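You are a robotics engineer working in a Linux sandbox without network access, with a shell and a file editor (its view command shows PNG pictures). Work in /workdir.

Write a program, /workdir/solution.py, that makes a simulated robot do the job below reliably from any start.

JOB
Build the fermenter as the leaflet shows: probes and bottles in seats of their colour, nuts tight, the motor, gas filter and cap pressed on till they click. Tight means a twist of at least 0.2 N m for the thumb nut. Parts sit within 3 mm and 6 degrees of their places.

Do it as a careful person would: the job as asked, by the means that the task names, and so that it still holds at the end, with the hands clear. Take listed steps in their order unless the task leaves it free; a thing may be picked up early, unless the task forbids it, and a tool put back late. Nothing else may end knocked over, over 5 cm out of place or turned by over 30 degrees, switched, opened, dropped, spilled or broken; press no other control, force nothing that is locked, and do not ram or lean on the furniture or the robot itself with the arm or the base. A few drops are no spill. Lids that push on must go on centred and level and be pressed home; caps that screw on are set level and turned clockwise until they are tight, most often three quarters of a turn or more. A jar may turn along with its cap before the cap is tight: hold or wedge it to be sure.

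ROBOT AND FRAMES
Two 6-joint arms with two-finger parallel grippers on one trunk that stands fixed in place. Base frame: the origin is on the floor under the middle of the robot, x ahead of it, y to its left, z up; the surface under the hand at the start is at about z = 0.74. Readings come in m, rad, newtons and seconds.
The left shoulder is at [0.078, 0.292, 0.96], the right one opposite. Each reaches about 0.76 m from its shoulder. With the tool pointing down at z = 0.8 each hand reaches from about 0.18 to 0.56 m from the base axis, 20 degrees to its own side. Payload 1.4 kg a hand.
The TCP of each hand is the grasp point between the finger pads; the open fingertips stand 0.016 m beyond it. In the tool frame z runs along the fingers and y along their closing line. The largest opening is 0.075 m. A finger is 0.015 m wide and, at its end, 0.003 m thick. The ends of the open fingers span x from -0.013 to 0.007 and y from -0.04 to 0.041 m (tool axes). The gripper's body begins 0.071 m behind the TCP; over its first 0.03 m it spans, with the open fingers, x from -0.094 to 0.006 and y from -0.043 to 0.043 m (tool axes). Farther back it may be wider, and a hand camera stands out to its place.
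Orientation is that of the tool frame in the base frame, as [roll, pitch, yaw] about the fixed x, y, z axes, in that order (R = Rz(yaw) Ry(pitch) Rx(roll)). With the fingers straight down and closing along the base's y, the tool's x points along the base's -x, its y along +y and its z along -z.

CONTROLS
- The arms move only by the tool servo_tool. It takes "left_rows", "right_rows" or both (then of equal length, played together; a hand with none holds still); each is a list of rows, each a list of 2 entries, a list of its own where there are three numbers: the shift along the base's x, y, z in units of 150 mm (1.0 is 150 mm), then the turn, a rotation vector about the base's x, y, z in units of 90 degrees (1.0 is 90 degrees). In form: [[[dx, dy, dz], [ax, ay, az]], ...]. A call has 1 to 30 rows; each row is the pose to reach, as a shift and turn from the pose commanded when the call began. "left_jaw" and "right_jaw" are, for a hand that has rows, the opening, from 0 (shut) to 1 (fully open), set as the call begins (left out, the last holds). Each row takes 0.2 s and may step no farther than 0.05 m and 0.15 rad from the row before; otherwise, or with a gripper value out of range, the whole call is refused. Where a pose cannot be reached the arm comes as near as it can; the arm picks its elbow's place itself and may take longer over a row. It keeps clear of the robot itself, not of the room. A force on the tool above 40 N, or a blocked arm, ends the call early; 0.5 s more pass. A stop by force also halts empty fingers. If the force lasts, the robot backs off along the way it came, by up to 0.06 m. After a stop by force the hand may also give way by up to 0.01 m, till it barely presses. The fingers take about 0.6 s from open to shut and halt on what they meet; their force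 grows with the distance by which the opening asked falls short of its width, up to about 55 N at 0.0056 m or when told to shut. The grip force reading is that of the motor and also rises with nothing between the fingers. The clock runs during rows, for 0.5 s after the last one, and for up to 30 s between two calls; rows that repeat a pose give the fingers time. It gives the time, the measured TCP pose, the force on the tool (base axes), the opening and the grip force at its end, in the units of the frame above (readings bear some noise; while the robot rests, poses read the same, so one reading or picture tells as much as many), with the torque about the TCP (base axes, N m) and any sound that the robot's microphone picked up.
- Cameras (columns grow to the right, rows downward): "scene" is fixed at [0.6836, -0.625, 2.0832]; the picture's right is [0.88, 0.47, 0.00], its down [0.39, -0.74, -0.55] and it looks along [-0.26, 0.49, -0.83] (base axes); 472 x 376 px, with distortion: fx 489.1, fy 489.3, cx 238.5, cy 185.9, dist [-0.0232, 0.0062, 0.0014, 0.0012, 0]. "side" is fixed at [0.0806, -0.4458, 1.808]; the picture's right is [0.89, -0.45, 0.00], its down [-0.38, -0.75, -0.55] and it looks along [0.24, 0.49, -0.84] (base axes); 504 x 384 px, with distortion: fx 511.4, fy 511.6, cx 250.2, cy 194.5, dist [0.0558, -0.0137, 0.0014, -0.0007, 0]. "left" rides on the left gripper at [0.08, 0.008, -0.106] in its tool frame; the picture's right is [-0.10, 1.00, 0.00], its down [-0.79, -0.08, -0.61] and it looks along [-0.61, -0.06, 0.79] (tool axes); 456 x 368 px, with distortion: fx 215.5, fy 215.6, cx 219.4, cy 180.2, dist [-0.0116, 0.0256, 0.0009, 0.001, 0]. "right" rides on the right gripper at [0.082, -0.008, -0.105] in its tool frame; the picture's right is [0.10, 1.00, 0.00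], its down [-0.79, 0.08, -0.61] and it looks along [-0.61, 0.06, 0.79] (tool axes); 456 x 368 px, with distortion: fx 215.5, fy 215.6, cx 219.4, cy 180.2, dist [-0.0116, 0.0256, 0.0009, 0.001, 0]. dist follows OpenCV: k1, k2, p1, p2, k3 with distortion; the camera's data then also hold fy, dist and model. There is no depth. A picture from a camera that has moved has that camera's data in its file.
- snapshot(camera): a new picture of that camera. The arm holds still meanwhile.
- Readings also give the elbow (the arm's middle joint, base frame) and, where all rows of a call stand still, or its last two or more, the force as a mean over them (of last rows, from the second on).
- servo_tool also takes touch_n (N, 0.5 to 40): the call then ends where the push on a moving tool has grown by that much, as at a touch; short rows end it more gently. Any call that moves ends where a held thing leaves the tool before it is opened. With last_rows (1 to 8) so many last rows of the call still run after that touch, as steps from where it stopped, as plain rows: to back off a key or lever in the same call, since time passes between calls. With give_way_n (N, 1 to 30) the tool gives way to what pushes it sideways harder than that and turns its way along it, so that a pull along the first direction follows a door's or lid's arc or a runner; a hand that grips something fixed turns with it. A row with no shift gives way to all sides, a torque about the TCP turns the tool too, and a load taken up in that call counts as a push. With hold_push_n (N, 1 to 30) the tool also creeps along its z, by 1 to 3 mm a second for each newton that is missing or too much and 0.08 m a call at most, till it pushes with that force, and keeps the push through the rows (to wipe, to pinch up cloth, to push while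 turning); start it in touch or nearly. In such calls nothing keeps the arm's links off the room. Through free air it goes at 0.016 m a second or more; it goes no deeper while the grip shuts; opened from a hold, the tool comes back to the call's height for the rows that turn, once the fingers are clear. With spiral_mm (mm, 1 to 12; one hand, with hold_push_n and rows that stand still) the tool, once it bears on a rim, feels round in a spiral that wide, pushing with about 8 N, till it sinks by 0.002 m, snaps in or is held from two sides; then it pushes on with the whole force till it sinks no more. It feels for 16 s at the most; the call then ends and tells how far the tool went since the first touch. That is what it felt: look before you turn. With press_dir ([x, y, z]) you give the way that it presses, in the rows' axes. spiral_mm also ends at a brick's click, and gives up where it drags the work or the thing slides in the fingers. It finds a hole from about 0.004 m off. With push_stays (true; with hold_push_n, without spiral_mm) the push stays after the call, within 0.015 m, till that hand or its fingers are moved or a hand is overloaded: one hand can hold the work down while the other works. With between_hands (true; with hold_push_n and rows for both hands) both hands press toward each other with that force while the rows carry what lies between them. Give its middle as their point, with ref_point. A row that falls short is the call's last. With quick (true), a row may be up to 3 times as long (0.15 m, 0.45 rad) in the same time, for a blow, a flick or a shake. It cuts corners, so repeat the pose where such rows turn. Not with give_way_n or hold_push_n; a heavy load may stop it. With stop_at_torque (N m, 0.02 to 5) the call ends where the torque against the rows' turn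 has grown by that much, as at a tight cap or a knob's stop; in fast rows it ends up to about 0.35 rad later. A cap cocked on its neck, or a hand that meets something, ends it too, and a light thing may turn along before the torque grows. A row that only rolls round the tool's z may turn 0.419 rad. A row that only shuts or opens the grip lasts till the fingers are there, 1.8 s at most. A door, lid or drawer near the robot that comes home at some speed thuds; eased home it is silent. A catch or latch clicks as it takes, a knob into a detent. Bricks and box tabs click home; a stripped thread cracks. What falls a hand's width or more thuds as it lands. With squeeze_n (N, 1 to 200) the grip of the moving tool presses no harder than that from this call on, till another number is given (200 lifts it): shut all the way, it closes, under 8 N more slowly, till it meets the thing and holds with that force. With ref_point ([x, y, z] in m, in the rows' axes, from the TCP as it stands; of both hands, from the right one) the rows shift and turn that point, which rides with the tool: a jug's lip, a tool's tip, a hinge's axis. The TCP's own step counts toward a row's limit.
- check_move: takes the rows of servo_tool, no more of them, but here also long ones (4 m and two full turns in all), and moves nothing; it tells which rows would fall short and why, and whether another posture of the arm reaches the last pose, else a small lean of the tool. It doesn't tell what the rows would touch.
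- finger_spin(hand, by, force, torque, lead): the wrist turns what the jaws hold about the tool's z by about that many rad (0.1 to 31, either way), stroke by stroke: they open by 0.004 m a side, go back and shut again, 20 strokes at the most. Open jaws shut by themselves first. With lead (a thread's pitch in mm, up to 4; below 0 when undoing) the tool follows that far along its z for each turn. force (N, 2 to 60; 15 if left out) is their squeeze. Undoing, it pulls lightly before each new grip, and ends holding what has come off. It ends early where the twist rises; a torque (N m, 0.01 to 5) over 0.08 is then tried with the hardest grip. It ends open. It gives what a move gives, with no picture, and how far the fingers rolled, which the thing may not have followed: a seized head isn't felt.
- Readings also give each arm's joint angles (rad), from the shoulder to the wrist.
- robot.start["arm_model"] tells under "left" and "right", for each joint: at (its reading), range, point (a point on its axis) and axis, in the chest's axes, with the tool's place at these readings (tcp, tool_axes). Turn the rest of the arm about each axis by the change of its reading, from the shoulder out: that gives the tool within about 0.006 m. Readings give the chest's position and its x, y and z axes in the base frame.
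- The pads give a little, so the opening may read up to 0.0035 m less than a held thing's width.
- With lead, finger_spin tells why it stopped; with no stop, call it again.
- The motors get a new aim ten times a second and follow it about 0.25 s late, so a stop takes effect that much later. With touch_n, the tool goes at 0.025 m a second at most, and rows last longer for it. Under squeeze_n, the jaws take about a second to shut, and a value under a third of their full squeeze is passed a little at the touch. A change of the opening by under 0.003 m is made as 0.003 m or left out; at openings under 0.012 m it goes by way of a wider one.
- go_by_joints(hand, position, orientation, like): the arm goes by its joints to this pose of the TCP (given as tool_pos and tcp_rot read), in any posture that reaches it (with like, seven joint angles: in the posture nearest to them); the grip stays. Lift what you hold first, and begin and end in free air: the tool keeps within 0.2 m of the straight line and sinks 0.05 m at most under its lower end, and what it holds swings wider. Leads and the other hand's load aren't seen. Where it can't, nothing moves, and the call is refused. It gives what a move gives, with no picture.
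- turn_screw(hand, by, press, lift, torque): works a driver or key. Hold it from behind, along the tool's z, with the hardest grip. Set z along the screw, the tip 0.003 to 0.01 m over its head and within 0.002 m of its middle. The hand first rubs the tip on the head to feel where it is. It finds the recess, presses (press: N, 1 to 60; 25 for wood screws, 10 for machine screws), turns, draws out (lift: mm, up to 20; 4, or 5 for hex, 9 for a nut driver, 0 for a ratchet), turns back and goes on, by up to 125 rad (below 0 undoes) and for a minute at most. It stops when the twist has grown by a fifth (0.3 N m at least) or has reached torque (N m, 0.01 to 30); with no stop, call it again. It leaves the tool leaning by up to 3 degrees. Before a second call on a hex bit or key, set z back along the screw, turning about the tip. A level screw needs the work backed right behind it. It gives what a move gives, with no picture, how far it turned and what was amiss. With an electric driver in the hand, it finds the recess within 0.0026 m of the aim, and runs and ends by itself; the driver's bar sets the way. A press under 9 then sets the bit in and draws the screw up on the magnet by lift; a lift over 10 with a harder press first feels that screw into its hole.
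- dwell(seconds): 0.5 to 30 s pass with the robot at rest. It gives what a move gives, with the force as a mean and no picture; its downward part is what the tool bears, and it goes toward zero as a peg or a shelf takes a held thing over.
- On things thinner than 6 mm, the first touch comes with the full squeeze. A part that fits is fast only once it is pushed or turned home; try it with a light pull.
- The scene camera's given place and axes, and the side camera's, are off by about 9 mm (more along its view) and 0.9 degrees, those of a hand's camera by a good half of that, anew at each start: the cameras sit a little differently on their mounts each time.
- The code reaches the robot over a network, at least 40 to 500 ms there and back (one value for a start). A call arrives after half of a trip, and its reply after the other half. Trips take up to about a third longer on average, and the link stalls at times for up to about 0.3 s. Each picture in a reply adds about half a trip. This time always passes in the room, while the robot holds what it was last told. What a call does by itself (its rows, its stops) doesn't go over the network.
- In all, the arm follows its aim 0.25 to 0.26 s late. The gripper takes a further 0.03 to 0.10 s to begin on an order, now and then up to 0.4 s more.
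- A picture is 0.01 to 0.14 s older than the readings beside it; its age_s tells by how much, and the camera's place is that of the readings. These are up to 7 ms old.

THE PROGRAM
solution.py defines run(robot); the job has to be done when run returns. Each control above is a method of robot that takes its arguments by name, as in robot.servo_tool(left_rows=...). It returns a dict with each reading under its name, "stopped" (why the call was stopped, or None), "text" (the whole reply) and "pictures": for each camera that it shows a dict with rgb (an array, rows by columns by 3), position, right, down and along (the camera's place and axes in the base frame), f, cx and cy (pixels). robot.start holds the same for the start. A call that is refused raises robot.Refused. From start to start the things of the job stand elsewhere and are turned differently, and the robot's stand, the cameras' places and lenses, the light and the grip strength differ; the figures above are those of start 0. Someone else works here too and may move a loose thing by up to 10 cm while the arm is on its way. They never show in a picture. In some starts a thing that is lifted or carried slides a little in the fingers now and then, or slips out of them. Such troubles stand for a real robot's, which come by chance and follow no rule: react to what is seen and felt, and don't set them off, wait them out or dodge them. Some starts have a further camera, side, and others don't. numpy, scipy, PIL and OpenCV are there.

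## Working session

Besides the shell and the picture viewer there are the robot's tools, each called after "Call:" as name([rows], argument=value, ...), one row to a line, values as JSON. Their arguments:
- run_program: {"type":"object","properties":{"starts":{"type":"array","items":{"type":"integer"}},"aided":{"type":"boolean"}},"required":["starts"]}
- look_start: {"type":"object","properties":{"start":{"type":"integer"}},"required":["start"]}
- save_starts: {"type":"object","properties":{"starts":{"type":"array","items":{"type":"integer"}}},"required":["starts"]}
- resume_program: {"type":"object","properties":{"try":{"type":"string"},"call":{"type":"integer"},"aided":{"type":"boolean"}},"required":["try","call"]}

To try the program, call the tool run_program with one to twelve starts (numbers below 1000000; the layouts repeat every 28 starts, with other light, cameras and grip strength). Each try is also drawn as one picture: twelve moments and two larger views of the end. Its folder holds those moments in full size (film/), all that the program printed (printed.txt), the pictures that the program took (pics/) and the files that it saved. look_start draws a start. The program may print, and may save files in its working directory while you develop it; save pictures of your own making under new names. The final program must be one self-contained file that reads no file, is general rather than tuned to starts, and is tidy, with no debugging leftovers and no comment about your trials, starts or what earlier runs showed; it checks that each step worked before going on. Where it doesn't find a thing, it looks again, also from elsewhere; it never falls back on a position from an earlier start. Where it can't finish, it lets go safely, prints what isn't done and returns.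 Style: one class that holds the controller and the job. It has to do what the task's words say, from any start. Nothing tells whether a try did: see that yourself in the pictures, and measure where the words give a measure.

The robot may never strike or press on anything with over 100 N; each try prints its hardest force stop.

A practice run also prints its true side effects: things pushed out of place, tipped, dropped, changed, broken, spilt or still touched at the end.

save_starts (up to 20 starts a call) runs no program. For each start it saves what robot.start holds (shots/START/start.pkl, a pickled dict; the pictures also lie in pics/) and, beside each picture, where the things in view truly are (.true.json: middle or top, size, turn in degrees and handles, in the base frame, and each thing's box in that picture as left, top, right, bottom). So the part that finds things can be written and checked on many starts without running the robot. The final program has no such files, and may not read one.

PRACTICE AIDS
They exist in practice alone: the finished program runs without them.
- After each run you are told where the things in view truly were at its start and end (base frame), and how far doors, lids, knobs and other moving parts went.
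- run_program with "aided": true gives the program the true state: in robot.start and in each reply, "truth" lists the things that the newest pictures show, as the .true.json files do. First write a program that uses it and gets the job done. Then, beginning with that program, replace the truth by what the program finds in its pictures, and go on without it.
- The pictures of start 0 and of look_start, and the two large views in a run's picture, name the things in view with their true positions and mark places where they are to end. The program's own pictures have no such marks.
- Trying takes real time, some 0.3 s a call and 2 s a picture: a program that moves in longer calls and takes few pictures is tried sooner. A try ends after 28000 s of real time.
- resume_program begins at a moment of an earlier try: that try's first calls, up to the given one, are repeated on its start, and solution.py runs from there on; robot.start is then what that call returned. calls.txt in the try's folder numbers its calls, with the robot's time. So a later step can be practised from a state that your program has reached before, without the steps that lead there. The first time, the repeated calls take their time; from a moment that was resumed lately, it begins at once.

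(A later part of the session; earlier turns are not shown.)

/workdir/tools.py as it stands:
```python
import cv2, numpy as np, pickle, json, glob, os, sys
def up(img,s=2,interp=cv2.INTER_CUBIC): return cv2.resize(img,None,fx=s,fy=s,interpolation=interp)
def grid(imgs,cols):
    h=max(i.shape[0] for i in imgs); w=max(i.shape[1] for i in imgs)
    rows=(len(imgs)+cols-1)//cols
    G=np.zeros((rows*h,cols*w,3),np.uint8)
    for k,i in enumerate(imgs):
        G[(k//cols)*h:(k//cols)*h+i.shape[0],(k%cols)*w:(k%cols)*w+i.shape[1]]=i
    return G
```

View /workdir/v/a.png

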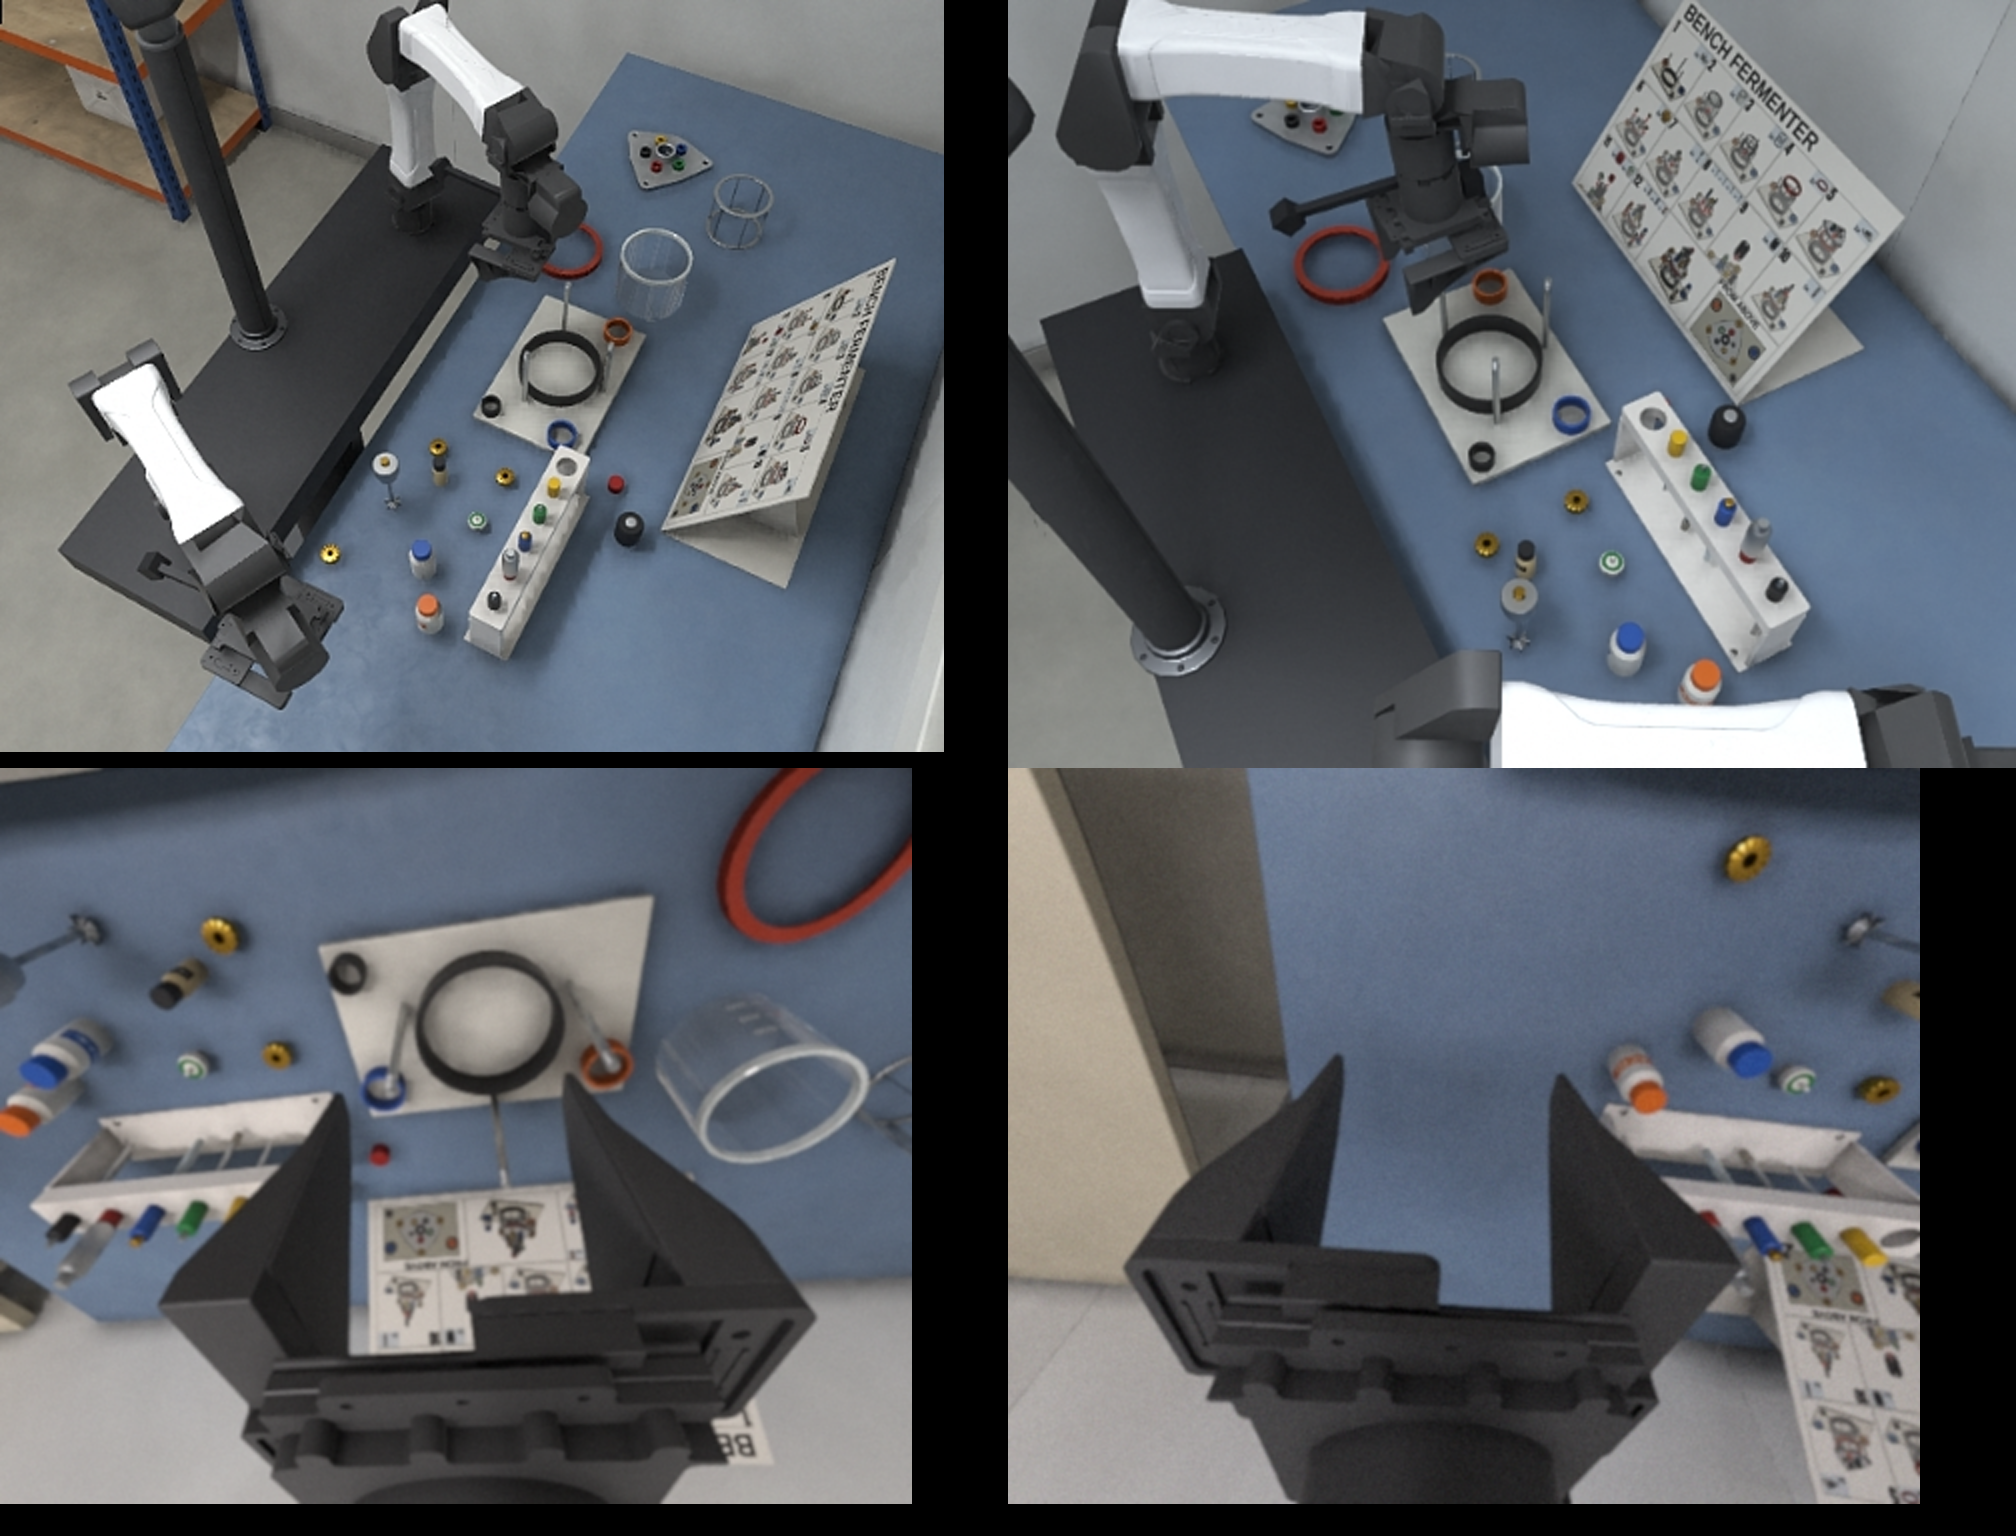

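View /workdir/v/b.png

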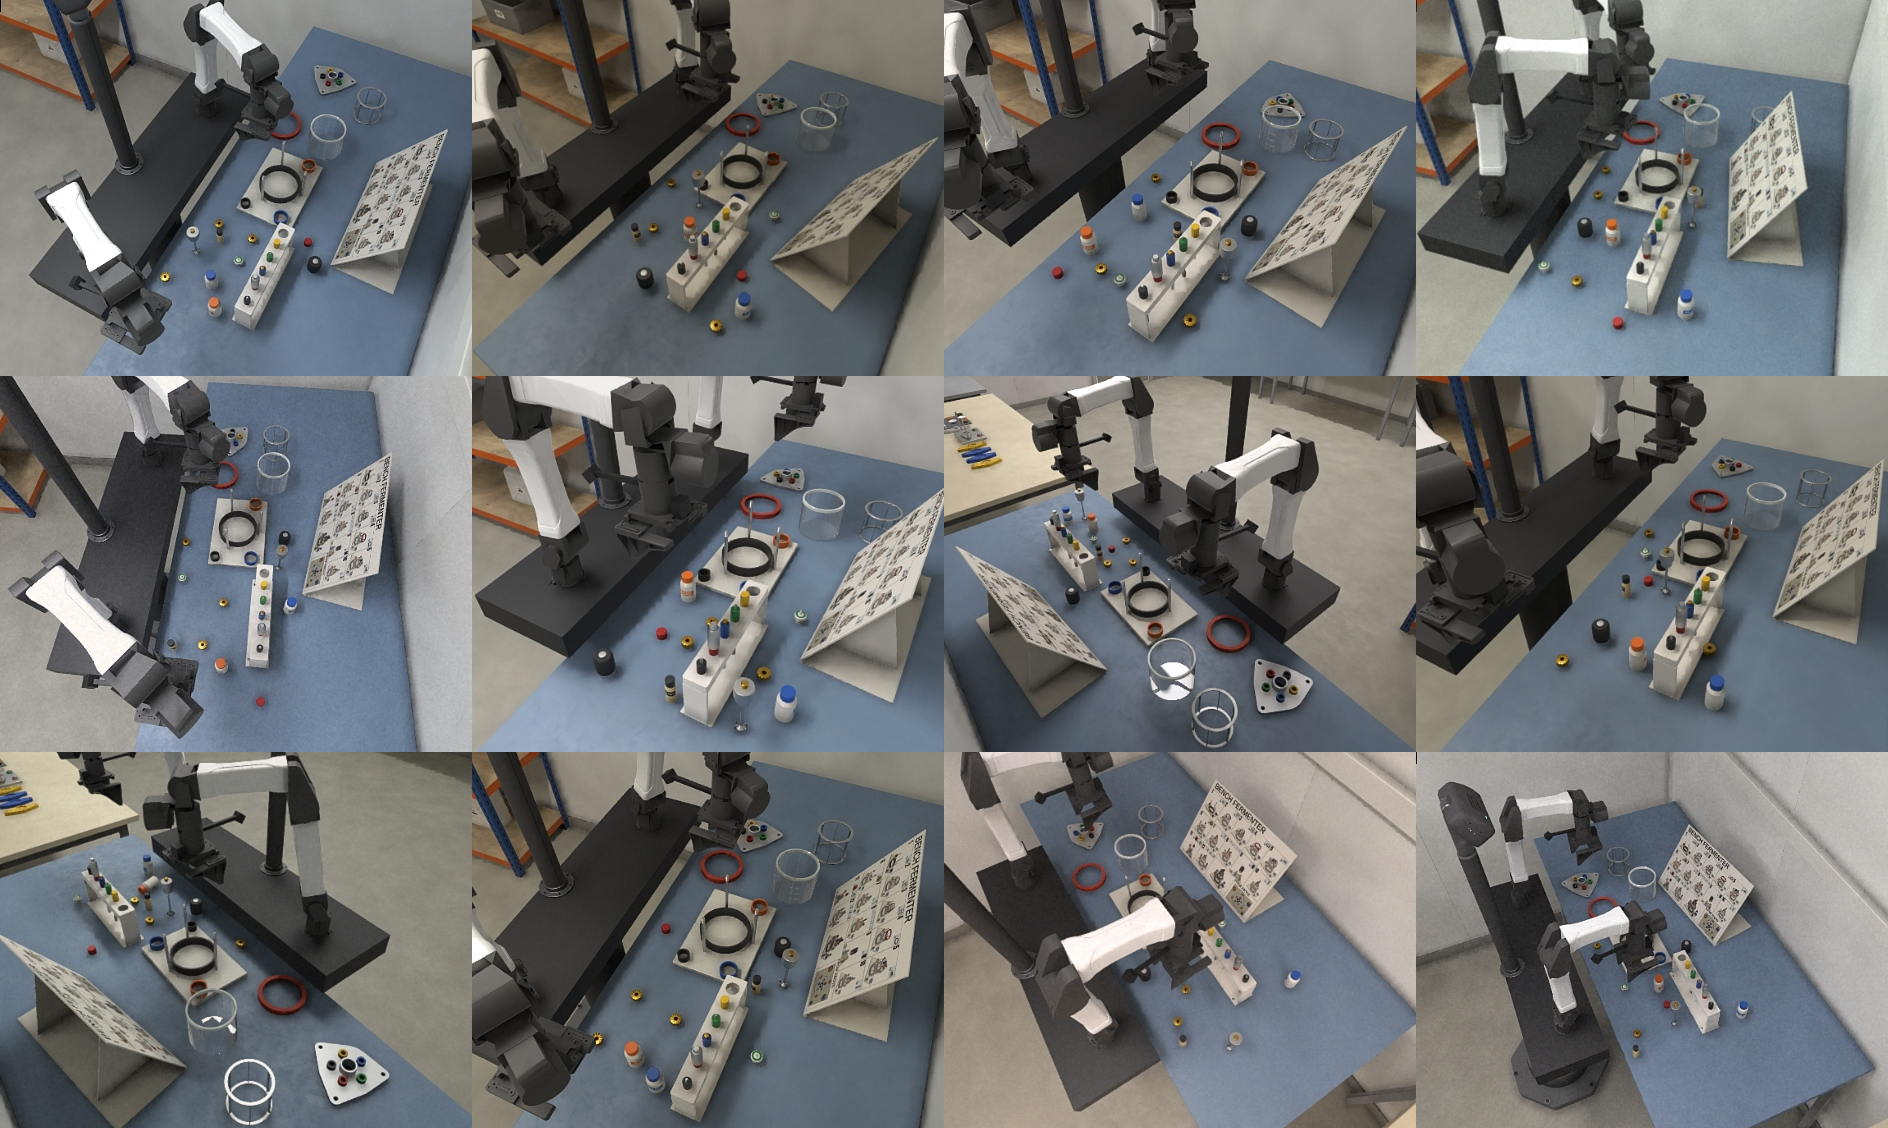

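```bash
cd /workdir && cat > tab.py <<'E'
from tools import *
import collections
allt=collections.defaultdict(list)
for s in range(40):
    th={}
    for f in glob.glob(f'shots/{s}/pics/*.true.json'):
        j=json.load(open(f))
        for k in j:
            if k not in('time_s','things'): print(k,j[k])
        for t in j['things']:
            th[(t['name'],tuple(t.get('centre',t.get('top',[]))))]=t
    for (n,c),t in th.items(): allt[n].append((s,t))
    d=pickle.load(open(f'shots/{s}/start.pkl','rb'))
    print(s,len(th),list(d['pictures']),d['left_tool_pos'],d['right_tool_pos'],d['chest position'],d['pictures']['scene']['position'],d['pictures']['left']['f'],d['pictures']['left']['rgb'].shape)
for n,l in allt.items():
    C=np.array([t['centre'] for s,t in l]); Y=[t['yaw'] for s,t in l]
    print(n,len(l),C.min(0),C.max(0),l[0][1]['size'],min(Y),max(Y), set(k for s,t in l for k in t))
E
python3 tab.py
```

```text
0 16 ['scene', 'right', 'left', 'side'] [0.2789, 0.1823, 1.0183] [0.2827, -0.4327, 1.0142] [-0.0001, -0.0001, 0.9599] [ 0.6836 -0.625   2.0832] 215.5 (368, 456, 3)
1 16 ['scene', 'right', 'left', 'side'] [0.2525, 0.1008, 1.0199] [0.2556, -0.469, 1.0156] [0.0001, -0.0001, 0.96] [ 0.7792 -0.5909  1.5809] 215.5 (368, 456, 3)
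2 16 ['scene', 'right', 'left', 'side'] [0.2655, 0.0655, 1.0189] [0.2482, -0.4755, 1.0146] [-0.0, 0.0, 0.96] [ 0.8355 -0.6531  1.5464] 215.5 (368, 456, 3)
3 16 ['scene', 'right', 'left', 'side'] [0.2636, 0.0745, 1.0189] [0.289, -0.1646, 1.0183] [0.0, -0.0001, 0.9601] [ 0.7398 -1.0358  1.7408] 215.5 (368, 456, 3)
4 16 ['scene', 'right', 'left', 'side'] [0.2532, 0.1078, 1.0181] [0.2597, -0.4643, 1.0159] [0.0001, -0.0001, 0.96] [ 0.4513 -0.5272  1.7975] 215.5 (368, 456, 3)
5 16 ['scene', 'right', 'left', 'side'] [0.3067, 0.3042, 1.015] [0.273, -0.285, 1.0176] [0.0, 0.0, 0.9599] [ 0.6488 -0.7582  1.4687] 215.5 (368, 456, 3)
6 16 ['scene', 'right', 'left', 'side'] [0.306, 0.3001, 1.0151] [0.3069, -0.2935, 1.0181] [0.0, 0.0, 0.9601] [0.7536 0.7196 1.5946] 215.5 (368, 456, 3)
7 16 ['scene', 'right', 'left', 'side'] [0.2976, 0.1478, 1.0188] [0.2835, -0.4348, 1.0152] [0.0001, 0.0, 0.96] [ 0.7299 -0.7173  1.5067] 215.5 (368, 456, 3)
8 16 ['scene', 'right', 'left', 'side'] [0.2577, 0.0962, 1.0188] [0.2479, -0.4767, 1.0161] [-0.0001, 0.0002, 0.9599] [0.7425 0.8711 1.5953] 215.5 (368, 456, 3)
9 16 ['scene', 'right', 'left', 'side'] [0.3009, 0.1423, 1.02] [0.2792, -0.4386, 1.0151] [0.0001, 0.0001, 0.96] [ 0.6312 -0.562   1.692 ] 215.5 (368, 456, 3)
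10 16 ['scene', 'right', 'left', 'side'] [0.3065, 0.3006, 1.0143] [0.2639, -0.2949, 1.0179] [0.0, -0.0001, 0.9601] [ 0.1287 -0.5814  1.7815] 215.5 (368, 456, 3)
11 16 ['scene', 'right', 'left', 'side'] [0.3062, 0.2968, 1.0165] [0.2868, -0.2735, 1.018] [-0.0, 0.0001, 0.96] [ 0.0239 -1.1177  2.2995] 215.5 (368, 456, 3)
12 16 ['scene', 'right', 'left', 'side'] [0.2948, 0.1625, 1.0179] [0.3974, -0.3008, 0.8826] [0.0, 0.0001, 0.96] [ 0.8042 -0.4573  1.6319] 215.5 (368, 456, 3)
13 16 ['scene', 'right', 'left', 'side'] [0.2609, 0.0817, 1.02] [0.2402, -0.481, 1.0165] [0.0001, -0.0002, 0.96] [ 0.4439 -0.6038  1.7786] 215.5 (368, 456, 3)
14 16 ['scene', 'right', 'left', 'side'] [0.2681, 0.0573, 1.0193] [0.2729, -0.191, 1.0176] [0.0, -0.0001, 0.96] [ 0.7312 -0.3983  1.739 ] 215.5 (368, 456, 3)
15 16 ['scene', 'right', 'left', 'side'] [0.2623, 0.0735, 1.0181] [0.3215, -0.2784, 1.0181] [0.0, 0.0001, 0.96] [ 0.6222 -0.8253  1.464 ] 215.5 (368, 456, 3)
16 16 ['scene', 'right', 'left', 'side'] [0.2822, 0.1762, 1.0183] [0.2727, -0.4438, 1.0148] [-0.0001, -0.0001, 0.9601] [ 0.7831 -0.6385  1.5254] 215.5 (368, 456, 3)
17 16 ['scene', 'right', 'left', 'side'] [0.2525, 0.1039, 1.0185] [0.2435, -0.4855, 1.0147] [-0.0001, -0.0, 0.96] [ 0.5328 -0.5714  1.7791] 215.5 (368, 456, 3)
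18 16 ['scene', 'right', 'left', 'side'] [0.2723, 0.2864, 1.0169] [0.3969, -0.297, 0.8835] [0.0001, 0.0, 0.9599] [ 0.6437 -0.3666  1.6629] 215.5 (368, 456, 3)
19 16 ['scene', 'right', 'left', 'side'] [0.3063, 0.3003, 1.0147] [0.2667, -0.2921, 1.018] [-0.0001, -0.0001, 0.9598] [-0.0264 -0.8461  2.0133] 215.5 (368, 456, 3)
20 16 ['scene', 'right', 'left', 'side'] [0.258, 0.0825, 1.0198] [0.2489, -0.4817, 1.0156] [0.0, -0.0, 0.96] [ 0.6223 -0.5805  1.6836] 215.5 (368, 456, 3)
21 16 ['scene', 'right', 'left', 'side'] [0.2585, 0.0808, 1.0186] [0.248, -0.4801, 1.0166] [0.0001, 0.0, 0.9601] [ 0.4266 -1.1565  1.6552] 215.5 (368, 456, 3)
22 16 ['scene', 'right', 'left', 'side'] [0.2597, 0.086, 1.0186] [0.2498, -0.4764, 1.015] [0.0001, -0.0002, 0.9599] [-0.388   0.5587  2.0103] 215.5 (368, 456, 3)
23 16 ['scene', 'right', 'left', 'side'] [0.3068, 0.2995, 1.0148] [0.2887, -0.2693, 1.0179] [0.0001, 0.0001, 0.96] [ 0.7454 -0.5416  1.6919] 215.5 (368, 456, 3)
24 16 ['scene', 'right', 'left', 'side'] [0.2583, 0.0881, 1.0181] [0.2434, -0.4867, 1.0219] [0.0001, 0.0001, 0.9602] [ 0.738  -0.7373  1.486 ] 215.5 (368, 456, 3)
25 16 ['scene', 'right', 'left', 'side'] [0.3067, 0.2996, 1.0146] [0.2905, -0.3001, 1.0177] [0.0001, 0.0001, 0.96] [ 0.0882 -0.8278  1.9345] 215.5 (368, 456, 3)
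26 16 ['scene', 'right', 'left', 'side'] [0.3018, 0.1375, 1.0189] [0.2988, -0.1435, 1.0184] [0.0001, 0.0001, 0.96] [ 0.4345 -0.8092  1.9916] 215.5 (368, 456, 3)
27 16 ['scene', 'right', 'left', 'side'] [0.2492, 0.1134, 1.0179] [0.2537, -0.4775, 1.0159] [0.0001, -0.0001, 0.9601] [ 0.6806 -0.5418  1.7587] 215.5 (368, 456, 3)
28 16 ['scene', 'right', 'left', 'side'] [0.2828, 0.176, 1.0185] [0.283, -0.4326, 1.0143] [0.0001, 0.0, 0.9601] [ 0.7427 -0.5698  1.6109] 215.5 (368, 456, 3)
29 16 ['scene', 'right', 'left', 'side'] [0.2581, 0.0904, 1.0193] [0.2584, -0.4726, 1.0218] [-0.0, 0.0, 0.9599] [ 0.7177 -1.0125  1.6834] 215.5 (368, 456, 3)
30 16 ['scene', 'right', 'left', 'side'] [0.2579, 0.0949, 1.019] [0.2486, -0.4754, 1.0144] [-0.0001, 0.0, 0.9602] [ 0.7844 -0.6013  1.6348] 215.5 (368, 456, 3)
31 16 ['scene', 'right', 'left', 'side'] [0.2606, 0.0731, 1.0191] [0.2882, -0.1662, 1.0182] [0.0001, 0.0, 0.9599] [ 0.7108 -0.7012  1.596 ] 215.5 (368, 456, 3)
32 16 ['scene', 'right', 'left', 'side'] [0.2561, 0.0983, 1.018] [0.2605, -0.4638, 1.0165] [-0.0001, 0.0001, 0.96] [ 0.693  -0.6166  1.6433] 215.5 (368, 456, 3)
33 16 ['scene', 'right', 'left', 'side'] [0.3069, 0.297, 1.0159] [0.301, -0.3509, 1.0175] [-0.0001, 0.0001, 0.9602] [ 0.6471 -0.5993  1.6721] 215.5 (368, 456, 3)
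34 16 ['scene', 'right', 'left', 'side'] [0.2683, 0.0497, 1.0193] [0.2794, -0.2786, 1.0182] [0.0001, -0.0001, 0.9601] [ 0.1512 -0.8834  1.4862] 215.5 (368, 456, 3)
35 16 ['scene', 'right', 'left', 'side'] [0.2932, 0.1611, 1.0183] [0.2825, -0.4335, 1.0157] [0.0002, 0.0001, 0.9598] [ 0.5532 -0.5873  1.7364] 215.5 (368, 456, 3)
36 16 ['scene', 'right', 'left', 'side'] [0.2593, 0.0866, 1.0196] [0.293, -0.1562, 1.0187] [0.0001, 0.0001, 0.96] [ 0.1006 -0.748   2.0021] 215.5 (368, 456, 3)
37 16 ['scene', 'right', 'left', 'side'] [0.2932, 0.1551, 1.0197] [0.2798, -0.4395, 1.0144] [-0.0001, 0.0, 0.96] [0.6464 0.8372 1.5283] 215.5 (368, 456, 3)
38 16 ['scene', 'right', 'left', 'side'] [0.3062, 0.2997, 1.0147] [0.2908, -0.3773, 1.0181] [-0.0001, 0.0001, 0.9602] [ 0.8045 -0.3781  1.8002] 215.5 (368, 456, 3)
39 16 ['scene', 'right', 'left', 'side'] [0.3061, 0.3008, 1.0158] [0.2768, -0.2838, 1.0178] [-0.0, 0.0001, 0.9601] [ 0.1788 -0.5591  1.8028] 215.5 (368, 456, 3)
culture vessel 40 [0.415 0.245 0.792] [0.564 0.484 0.792] [0.116, 0.116, 0.105] -174.0 176.0 {'centre', 'box', 'name', 'foot_top_z', 'tilt', 'size', 'yaw'}
baffle cage 40 [0.439 0.344 0.784] [0.673 0.672 0.784] [0.102, 0.102, 0.088] -174.0 178.0 {'centre', 'box', 'name', 'foot_top_z', 'tilt', 'size', 'yaw'}
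sealing ring 40 [0.217 0.227 0.748] [0.391 0.476 0.748] [0.126, 0.126, 0.016] -167.0 18.0 {'centre', 'box', 'name', 'foot_top_z', 'tilt', 'size', 'yaw'}
fermenter head 40 [0.236 0.396 0.755] [0.43  0.749 0.755] [0.173, 0.155, 0.03] -178.0 178.0 {'centre', 'box', 'name', 'foot_top_z', 'tilt', 'size', 'handles', 'yaw'}
stirrer 40 [ 0.212 -0.534  0.756] [0.661 0.245 0.812] [0.036, 0.036, 0.144] -168.0 166.0 {'centre', 'box', 'name', 'foot_top_z', 'tilt', 'size', 'yaw'}
blue acidity probe 40 [ 0.431 -0.338  0.83 ] [ 0.531 -0.138  0.83 ] [0.018, 0.018, 0.14] -90.0 -90.0 {'centre', 'box', 'name', 'foot_top_z', 'tilt', 'size', 'yaw'}
yellow temperature probe 40 [ 0.431 -0.248  0.83 ] [ 0.531 -0.048  0.83 ] [0.018, 0.018, 0.12] -90.0 -90.0 {'centre', 'box', 'name', 'foot_top_z', 'tilt', 'size', 'yaw'}
black sampling tube 40 [ 0.431 -0.428  0.823] [ 0.531 -0.228  0.823] [0.018, 0.018, 0.142] -90.0 -90.0 {'centre', 'box', 'name', 'foot_top_z', 'tilt', 'size', 'yaw'}
green gas tube 40 [ 0.431 -0.293  0.827] [ 0.531 -0.093  0.827] [0.018, 0.018, 0.146] -90.0 -90.0 {'centre', 'box', 'name', 'foot_top_z', 'tilt', 'size', 'yaw'}
red condenser 40 [ 0.431 -0.383  0.886] [ 0.531 -0.183  0.886] [0.022, 0.022, 0.1] -90.0 -90.0 {'centre', 'box', 'name', 'foot_top_z', 'tilt', 'size', 'yaw'}
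acid bottle 40 [ 0.213 -0.406  0.758] [0.645 0.039 0.778] [0.036, 0.036, 0.076] -174.0 146.0 {'centre', 'box', 'name', 'foot_top_z', 'tilt', 'size', 'yaw'}
alkali bottle 40 [ 0.213 -0.517  0.778] [0.683 0.057 0.778] [0.036, 0.036, 0.076] -174.0 172.0 {'centre', 'box', 'name', 'foot_top_z', 'tilt', 'size', 'yaw'}
inoculum vial 40 [ 0.195 -0.437  0.772] [0.622 0.072 0.772] [0.022, 0.022, 0.064] -175.0 146.0 {'centre', 'box', 'name', 'foot_top_z', 'tilt', 'size', 'yaw'}
thumb nut 120 [ 0.174 -0.548  0.749] [0.648 0.215 0.749] [0.028, 0.028, 0.019] -178.0 180.0 {'centre', 'box', 'name', 'foot_top_z', 'tilt', 'size', 'yaw'}
```

```bash
cd /workdir && cat > tab2.py <<'E'
from tools import *
for s in range(40):
    th={}
    for f in glob.glob(f'shots/{s}/pics/*.true.json'):
        for t in json.load(open(f))['things']:
            th[(t['name'],tuple(t['centre']))]=t
    o=[]
    for (n,c),t in sorted(th.items()):
        if t['tilt']!=0: print('   TILT',s,t)
        if n in('fermenter head','stirrer','culture vessel','baffle cage','sealing ring','yellow temperature probe'): o.append(f"{n[:4]} {c[0]:.2f},{c[1]:.2f}"+(f" yaw{t['yaw']:.0f}" if n[0]=='f' else ''))
    if s<30: print(s,' | '.join(o))
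E
python3 tab2.py; python3 -c "
from tools import *
ims=[cv2.imread(f'shots/{s}/pics/000_scene.png') for s in range(12,28)]
cv2.imwrite('v/b.png',grid(ims,4))
"
```

```text
0 baff 0.53,0.64 | cult 0.45,0.42 | ferm 0.35,0.72 yaw177 | seal 0.28,0.45 | stir 0.26,-0.12 | yell 0.48,-0.05
1 baff 0.50,0.60 | cult 0.50,0.45 | ferm 0.28,0.55 yaw-176 | seal 0.25,0.39 | stir 0.34,-0.02 | yell 0.48,-0.10
2 baff 0.62,0.38 | cult 0.49,0.35 | ferm 0.43,0.54 yaw-99 | seal 0.32,0.27 | stir 0.61,-0.19 | yell 0.53,-0.20
3 baff 0.65,0.39 | cult 0.45,0.31 | ferm 0.34,0.49 yaw-155 | seal 0.25,0.28 | stir 0.53,-0.10 | yell 0.48,-0.20
4 baff 0.49,0.50 | cult 0.49,0.33 | ferm 0.30,0.54 yaw71 | seal 0.30,0.35 | stir 0.53,-0.03 | yell 0.48,-0.15
5 baff 0.61,0.34 | cult 0.45,0.29 | ferm 0.28,0.52 yaw-127 | seal 0.26,0.32 | stir 0.51,-0.38 | yell 0.43,-0.20
6 baff 0.44,0.46 | cult 0.44,0.31 | ferm 0.24,0.48 yaw170 | seal 0.22,0.29 | stir 0.27,-0.50 | yell 0.43,-0.20
7 baff 0.65,0.65 | cult 0.54,0.45 | ferm 0.35,0.75 yaw-71 | seal 0.35,0.48 | stir 0.41,0.02 | yell 0.53,-0.05
   TILT 8 {'name': 'acid bottle', 'centre': [0.261, -0.298, 0.758], 'size': [0.036, 0.036, 0.076], 'yaw': 109.0, 'tilt': 90, 'foot_top_z': [0.736, 0.78], 'box': [-19, 101, 10, 138]}
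8 baff 0.47,0.52 | cult 0.43,0.34 | ferm 0.26,0.60 yaw-66 | seal 0.22,0.34 | stir 0.27,-0.13 | yell 0.43,-0.15
9 baff 0.56,0.52 | cult 0.50,0.33 | ferm 0.31,0.49 yaw178 | seal 0.28,0.33 | stir 0.57,0.02 | yell 0.48,-0.15
10 baff 0.60,0.40 | cult 0.44,0.27 | ferm 0.36,0.52 yaw-80 | seal 0.27,0.30 | stir 0.36,-0.50 | yell 0.48,-0.20
11 baff 0.52,0.44 | cult 0.56,0.26 | ferm 0.34,0.40 yaw178 | seal 0.37,0.23 | stir 0.42,-0.38 | yell 0.53,-0.25
12 baff 0.47,0.67 | cult 0.49,0.48 | ferm 0.29,0.61 yaw176 | seal 0.29,0.44 | stir 0.54,0.24 | yell 0.48,-0.05
13 baff 0.62,0.52 | cult 0.45,0.37 | ferm 0.31,0.60 yaw2 | seal 0.27,0.34 | stir 0.64,-0.27 | yell 0.48,-0.15
14 baff 0.59,0.38 | cult 0.43,0.32 | ferm 0.28,0.50 yaw-176 | seal 0.25,0.34 | stir 0.51,0.04 | yell 0.43,-0.15
   TILT 15 {'name': 'stirrer', 'centre': [0.212, -0.188, 0.756], 'size': [0.036, 0.036, 0.144], 'yaw': 53.0, 'tilt': 87, 'foot_top_z': [0.728, 0.784], 'box': [43, 26, 74, 117]}
15 baff 0.50,0.41 | cult 0.41,0.24 | ferm 0.25,0.48 yaw81 | seal 0.22,0.23 | stir 0.21,-0.19 | yell 0.43,-0.25
16 baff 0.54,0.59 | cult 0.52,0.40 | ferm 0.33,0.54 yaw177 | seal 0.34,0.37 | stir 0.58,0.09 | yell 0.53,-0.10
17 baff 0.67,0.51 | cult 0.56,0.31 | ferm 0.39,0.54 yaw157 | seal 0.39,0.33 | stir 0.66,-0.26 | yell 0.53,-0.15
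18 baff 0.45,0.64 | cult 0.43,0.47 | ferm 0.24,0.63 yaw-171 | seal 0.23,0.43 | stir 0.49,0.11 | yell 0.43,-0.05
19 baff 0.51,0.44 | cult 0.44,0.25 | ferm 0.29,0.47 yaw-178 | seal 0.25,0.23 | stir 0.33,-0.53 | yell 0.43,-0.25
20 baff 0.46,0.53 | cult 0.50,0.35 | ferm 0.27,0.54 yaw-92 | seal 0.33,0.34 | stir 0.57,-0.29 | yell 0.48,-0.15
21 baff 0.60,0.47 | cult 0.56,0.27 | ferm 0.33,0.46 yaw173 | seal 0.35,0.27 | stir 0.66,-0.25 | yell 0.53,-0.20
22 baff 0.60,0.52 | cult 0.50,0.35 | ferm 0.31,0.52 yaw-173 | seal 0.27,0.34 | stir 0.66,-0.31 | yell 0.48,-0.15
23 baff 0.55,0.48 | cult 0.44,0.30 | ferm 0.35,0.51 yaw116 | seal 0.25,0.30 | stir 0.43,-0.43 | yell 0.48,-0.20
24 baff 0.65,0.47 | cult 0.51,0.27 | ferm 0.36,0.46 yaw178 | seal 0.34,0.28 | stir 0.27,-0.14 | yell 0.53,-0.20
25 baff 0.53,0.49 | cult 0.48,0.29 | ferm 0.29,0.44 yaw-176 | seal 0.27,0.28 | stir 0.41,-0.22 | yell 0.48,-0.20
26 baff 0.60,0.56 | cult 0.49,0.37 | ferm 0.34,0.59 yaw-6 | seal 0.26,0.40 | stir 0.56,-0.14 | yell 0.48,-0.10
27 baff 0.46,0.65 | cult 0.47,0.38 | ferm 0.24,0.61 yaw104 | seal 0.28,0.41 | stir 0.50,-0.05 | yell 0.43,-0.10
28 baff 0.53,0.64 | cult 0.45,0.42 | ferm 0.35,0.72 yaw177 | seal 0.28,0.45 | stir 0.26,-0.12 | yell 0.48,-0.05
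29 baff 0.50,0.60 | cult 0.50,0.45 | ferm 0.28,0.55 yaw-176 | seal 0.25,0.39 | stir 0.34,-0.02 | yell 0.48,-0.10
   TILT 36 {'name': 'acid bottle', 'centre': [0.261, -0.298, 0.758], 'size': [0.036, 0.036, 0.076], 'yaw': 109.0, 'tilt': 90, 'foot_top_z': [0.736, 0.78], 'box': [-19, 96, 13, 136]}
```

View /workdir/v/b.png

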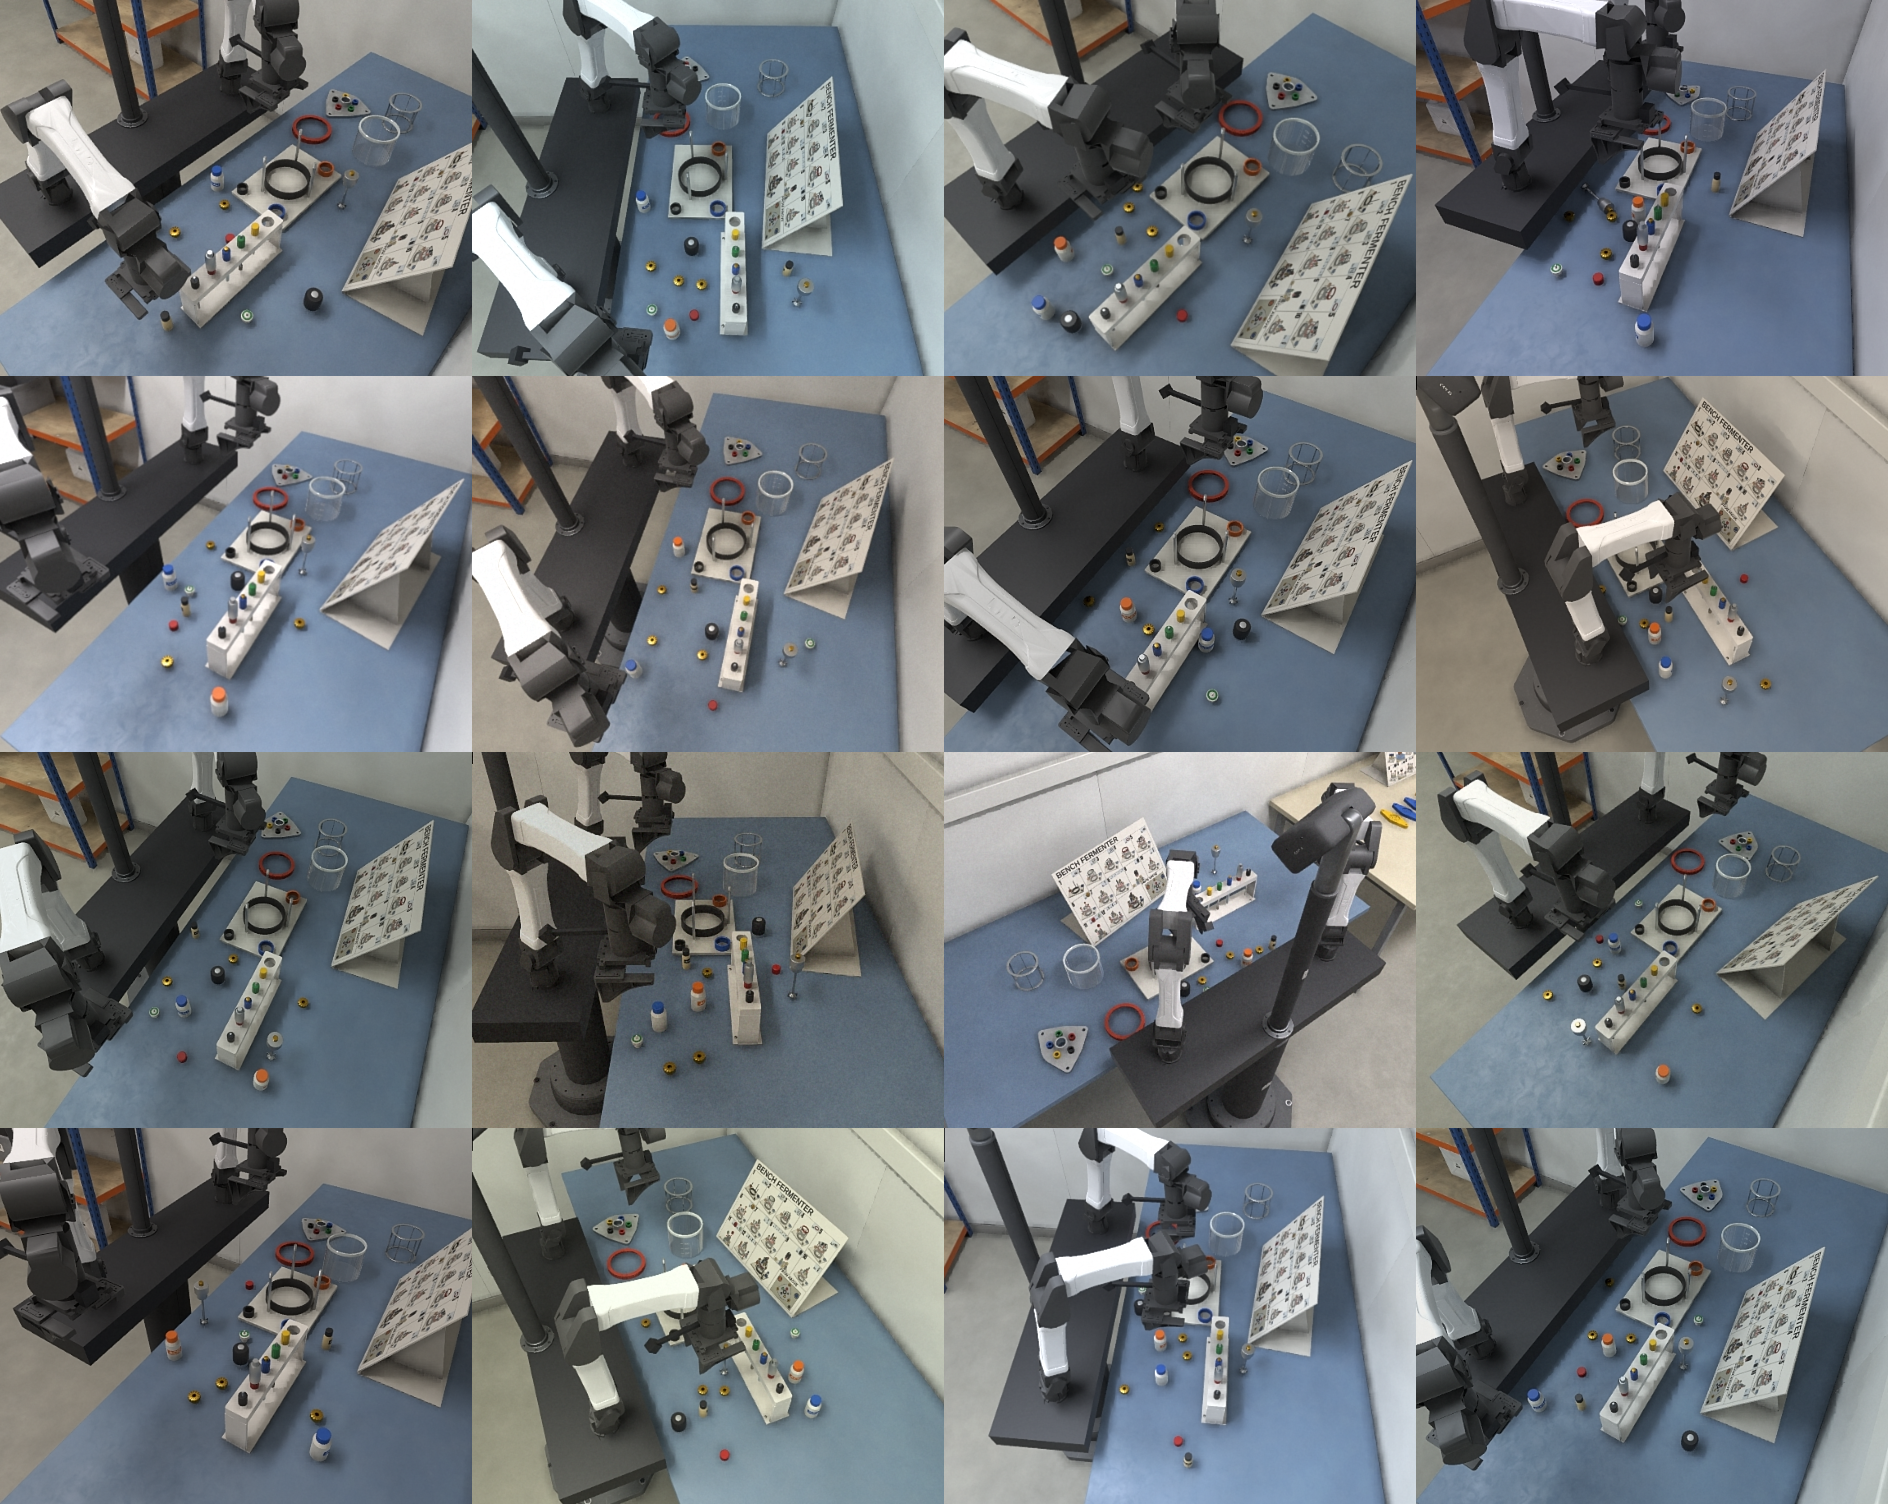

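```bash
cd /workdir && cat > kin.py <<'E'
import numpy as np, cv2, pickle, time
from scipy.spatial.transform import Rotation as Rot
from scipy.optimize import least_squares
def rv(v): return cv2.Rodrigues(np.asarray(v,float))[0]
def logR(R): return Rot.from_matrix(R).as_rotvec()
def Rz(a): return rv([0,0,a])
def Ry(a): return rv([0,a,0])
def Rx(a): return rv([a,0,0])
DOWN=np.diag([-1.,1,-1])
def att(head,tilt=0.): return Rz(head)@Ry(-tilt)@DOWN
IDX=[0,1,3,4,5,6]
class Arm:
    def __init__(s,m,chest=(0,0,0.96)):
        s.at=np.array(m['at'])[IDX]; s.rng=np.array(m['range'])[IDX]
        s.pt=np.array(m['point'])[IDX]+chest; a=np.array(m['axis'])[IDX]; s.ax=a/np.linalg.norm(a,axis=1)[:,None]
        s.tcp=np.array(m['tcp'])+chest; U,_,V=np.linalg.svd(np.array(m['tool_axes']).T); s.R=U@V
    def fk(s,q,full=False):
        R=np.eye(3); t=np.zeros(3); P=[];A=[]
        for i in range(6):
            P.append(R@s.pt[i]+t); A.append(R@s.ax[i])
            Q=rv(s.ax[i]*(q[i]-s.at[i])); t=t+R@(s.pt[i]-Q@s.pt[i]); R=R@Q
        p=R@s.tcp+t
        return (p,R@s.R,np.array(P),np.array(A)) if full else (p,R@s.R)
    def ik(s,p,R,q0=None,m=0.02):
        q=np.array(s.at if q0 is None else q0,float)
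        for it in range(60):
            pp,RR,P,A=s.fk(q,True)
            e=np.r_[p-pp,0.2*logR(R@RR.T)]
            if np.linalg.norm(e)<1e-5: break
            J=np.vstack([np.cross(A,pp-P).T,0.2*A.T])
            d=np.linalg.solve(J.T@J+1e-4*np.eye(6),J.T@e)
            d*=min(1,0.5/np.abs(d).max())
            q=np.clip(q+d,s.rng[:,0]+m,s.rng[:,1]-m)
        return q,np.linalg.norm(e)
def camR(p):
    U,_,V=np.linalg.svd(np.array([p['right'],p['down'],p['along']],float).T); return U@V
def Kof(p): return np.array([[p['f'],0,p['cx']],[0,p.get('fy',p['f']),p['cy']],[0,0,1.]]),np.array(p.get('dist',[0]*5),float)
def rays(p,uv):
    K,D=Kof(p); n=cv2.undistortPoints(np.array(uv,float).reshape(-1,1,2),K,D).reshape(-1,2)
    return np.c_[n,np.ones(len(n))]@camR(p).T
def onz(p,uv,z):
    r=rays(p,uv); c=np.array(p['position']); return c+r*((z-c[2])/r[:,2])[:,None]
def proj(p,X):
    K,D=Kof(p); Y=(np.array(X,float).reshape(-1,3)-p['position'])@camR(p)
    return cv2.projectPoints(Y,np.zeros(3),np.zeros(3),K,D)[0].reshape(-1,2)
def tri(l):
    A=np.zeros((3,3));b=np.zeros(3)
    for p,uv in l:
        r=rays(p,uv)[0]; r/=np.linalg.norm(r); M=np.eye(3)-np.outer(r,r); A+=M; b+=M@np.array(p['position'])
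    return np.linalg.solve(A,b)
E
python3 -c "
from kin import *
np.set_printoptions(precision=3,suppress=True)
d=pickle.load(open('shots/0/start.pkl','rb'));P=d['pictures']
sc=[(664,528),(808,497),(895,260)];sd=[(1736-1008,398),(1903-1008,218),(1690-1008,-8)]
for a,b in zip(sc,sd): print(tri([(P['scene'],np.array(a)/2),(P['side'],np.array(b)/2)]))
print(onz(P['side'],np.array([(1574-1008,185)])/2,0.74))
print('base',onz(P['side'],np.array([(1384-1008,322),(1476-1008,480),(1609-1008,420),(1510-1008,270),(1489-1008,365)])/2,0.75))
A=Arm(d['arm_model']['right'])
print(A.fk(np.array(d['right_joint angles'])[IDX]), Rot.from_euler('xyz',d['right_tcp_rot']).as_matrix())
for z in (0.76,0.82,0.88,0.94,1.0,1.05):
  print('z',z)
  for tilt in (-45,-30,-15,0,15,30,45):
    row=[]
    for h in (0,30,60,90,120,150):
        ok=[r for r in np.arange(0.1,0.8,0.02) if A.ik(np.array([0.06+r,-0.3,z]),att(np.radians(h),np.radians(tilt)))[1]<1e-3]
        row.append(f'{min(ok):.2f}-{max(ok):.2f}' if ok else '    -    ')
    print(f'{tilt:4d}',*row)
"
```

```text
[0.646 0.048 0.725]
[0.796 0.042 0.984]
[0.794 0.467 0.989]
[[0.631 0.445 0.74 ]]
base [[0.292 0.334 0.75 ]
 [0.298 0.074 0.75 ]
 [0.478 0.076 0.75 ]
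 [0.475 0.339 0.75 ]
 [0.383 0.213 0.75 ]]
(array([ 0.283, -0.432,  1.014]), array([[-1.   ,  0.01 , -0.012],
       [ 0.01 ,  1.   , -0.004],
       [ 0.012, -0.005, -1.   ]])) [[-1.     0.013 -0.011]
 [ 0.013  1.    -0.005]
 [ 0.011 -0.006 -1.   ]]
z 0.76
 -45 0.10-0.26 0.10-0.30 0.10-0.36 0.10-0.48 0.10-0.60 0.10-0.14
 -30 0.10-0.34 0.10-0.36 0.10-0.42 0.10-0.50 0.10-0.60     -    
 -15 0.10-0.42 0.10-0.44 0.10-0.46 0.10-0.52 0.12-0.58     -    
   0 0.10-0.48 0.10-0.48 0.10-0.50 0.10-0.52 0.12-0.54     -    
  15 0.12-0.54 0.12-0.54 0.12-0.54 0.10-0.52     -         -    
  30 0.20-0.60 0.18-0.60 0.14-0.56 0.12-0.52     -         -    
  45 0.26-0.66 0.22-0.64 0.12-0.60 0.24-0.50     -         -    
z 0.82
 -45 0.10-0.24 0.10-0.26 0.10-0.34 0.10-0.48 0.10-0.60 0.10-0.12
 -30 0.10-0.32 0.10-0.34 0.10-0.40 0.10-0.50 0.10-0.58     -    
 -15 0.10-0.40 0.10-0.42 0.10-0.46 0.10-0.50 0.10-0.56 0.12-0.12
   0 0.10-0.48 0.10-0.48 0.10-0.50 0.10-0.52 0.10-0.54     -    
  15 0.10-0.54 0.10-0.54 0.10-0.52 0.10-0.52     -         -    
  30 0.10-0.60 0.10-0.60 0.10-0.56 0.12-0.52     -         -    
  45 0.24-0.66 0.18-0.64 0.12-0.58 0.24-0.50     -         -    
z 0.88
 -45 0.10-0.18 0.10-0.22 0.10-0.30 0.10-0.46 0.10-0.60 0.10-0.20
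 -30 0.10-0.28 0.10-0.30 0.10-0.36 0.10-0.48 0.10-0.58 0.10-0.18
 -15 0.10-0.36 0.10-0.38 0.10-0.42 0.10-0.50 0.10-0.56 0.10-0.12
   0 0.10-0.46 0.10-0.46 0.10-0.48 0.10-0.50 0.10-0.52     -    
  15 0.10-0.52 0.10-0.52 0.10-0.50 0.10-0.50     -         -    
  30 0.10-0.58 0.10-0.58 0.10-0.54 0.12-0.48     -         -    
  45 0.14-0.66 0.10-0.64 0.12-0.58 0.24-0.46     -         -    
z 0.94
 -45     -         -     0.10-0.18 0.10-0.42 0.10-0.58 0.12-0.20
 -30 0.10-0.18 0.10-0.20 0.10-0.30 0.10-0.44 0.10-0.56 0.12-0.18
 -15 0.10-0.30 0.10-0.32 0.10-0.38 0.10-0.46 0.10-0.52 0.12-0.12
   0 0.10-0.42 0.10-0.42 0.10-0.44 0.10-0.46 0.10-0.48     -    
  15 0.10-0.50 0.10-0.50 0.10-0.48 0.10-0.46     -         -    
  30 0.10-0.56 0.10-0.56 0.10-0.52 0.12-0.44     -         -    
  45 0.10-0.64 0.12-0.62 0.12-0.56 0.24-0.40     -         -    
z 1.0
 -45     -         -         -         -     0.18-0.56 0.16-0.20
 -30     -         -         -     0.20-0.36 0.16-0.52 0.16-0.18
 -15     -         -     0.20-0.24 0.16-0.38 0.16-0.48     -    
   0 0.10-0.34 0.12-0.34 0.12-0.36 0.14-0.38 0.18-0.40     -    
  15 0.10-0.46 0.10-0.44 0.12-0.42 0.16-0.38     -         -    
  30 0.10-0.54 0.10-0.52 0.14-0.48 0.22-0.34     -         -    
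  45 0.10-0.60 0.12-0.58 0.16-0.52     -         -         -    
z 1.05
 -45     -         -         -         -     0.22-0.54 0.18-0.20
 -30     -         -         -         -     0.22-0.48 0.18-0.18
 -15     -         -         -         -     0.24-0.40     -    
   0     -         -         -         -         -         -    
  15 0.14-0.40 0.16-0.38 0.22-0.32     -         -         -    
  30 0.10-0.50 0.12-0.48 0.20-0.42     -         -         -    
  45 0.10-0.58 0.14-0.56 0.20-0.48     -         -         -    
```

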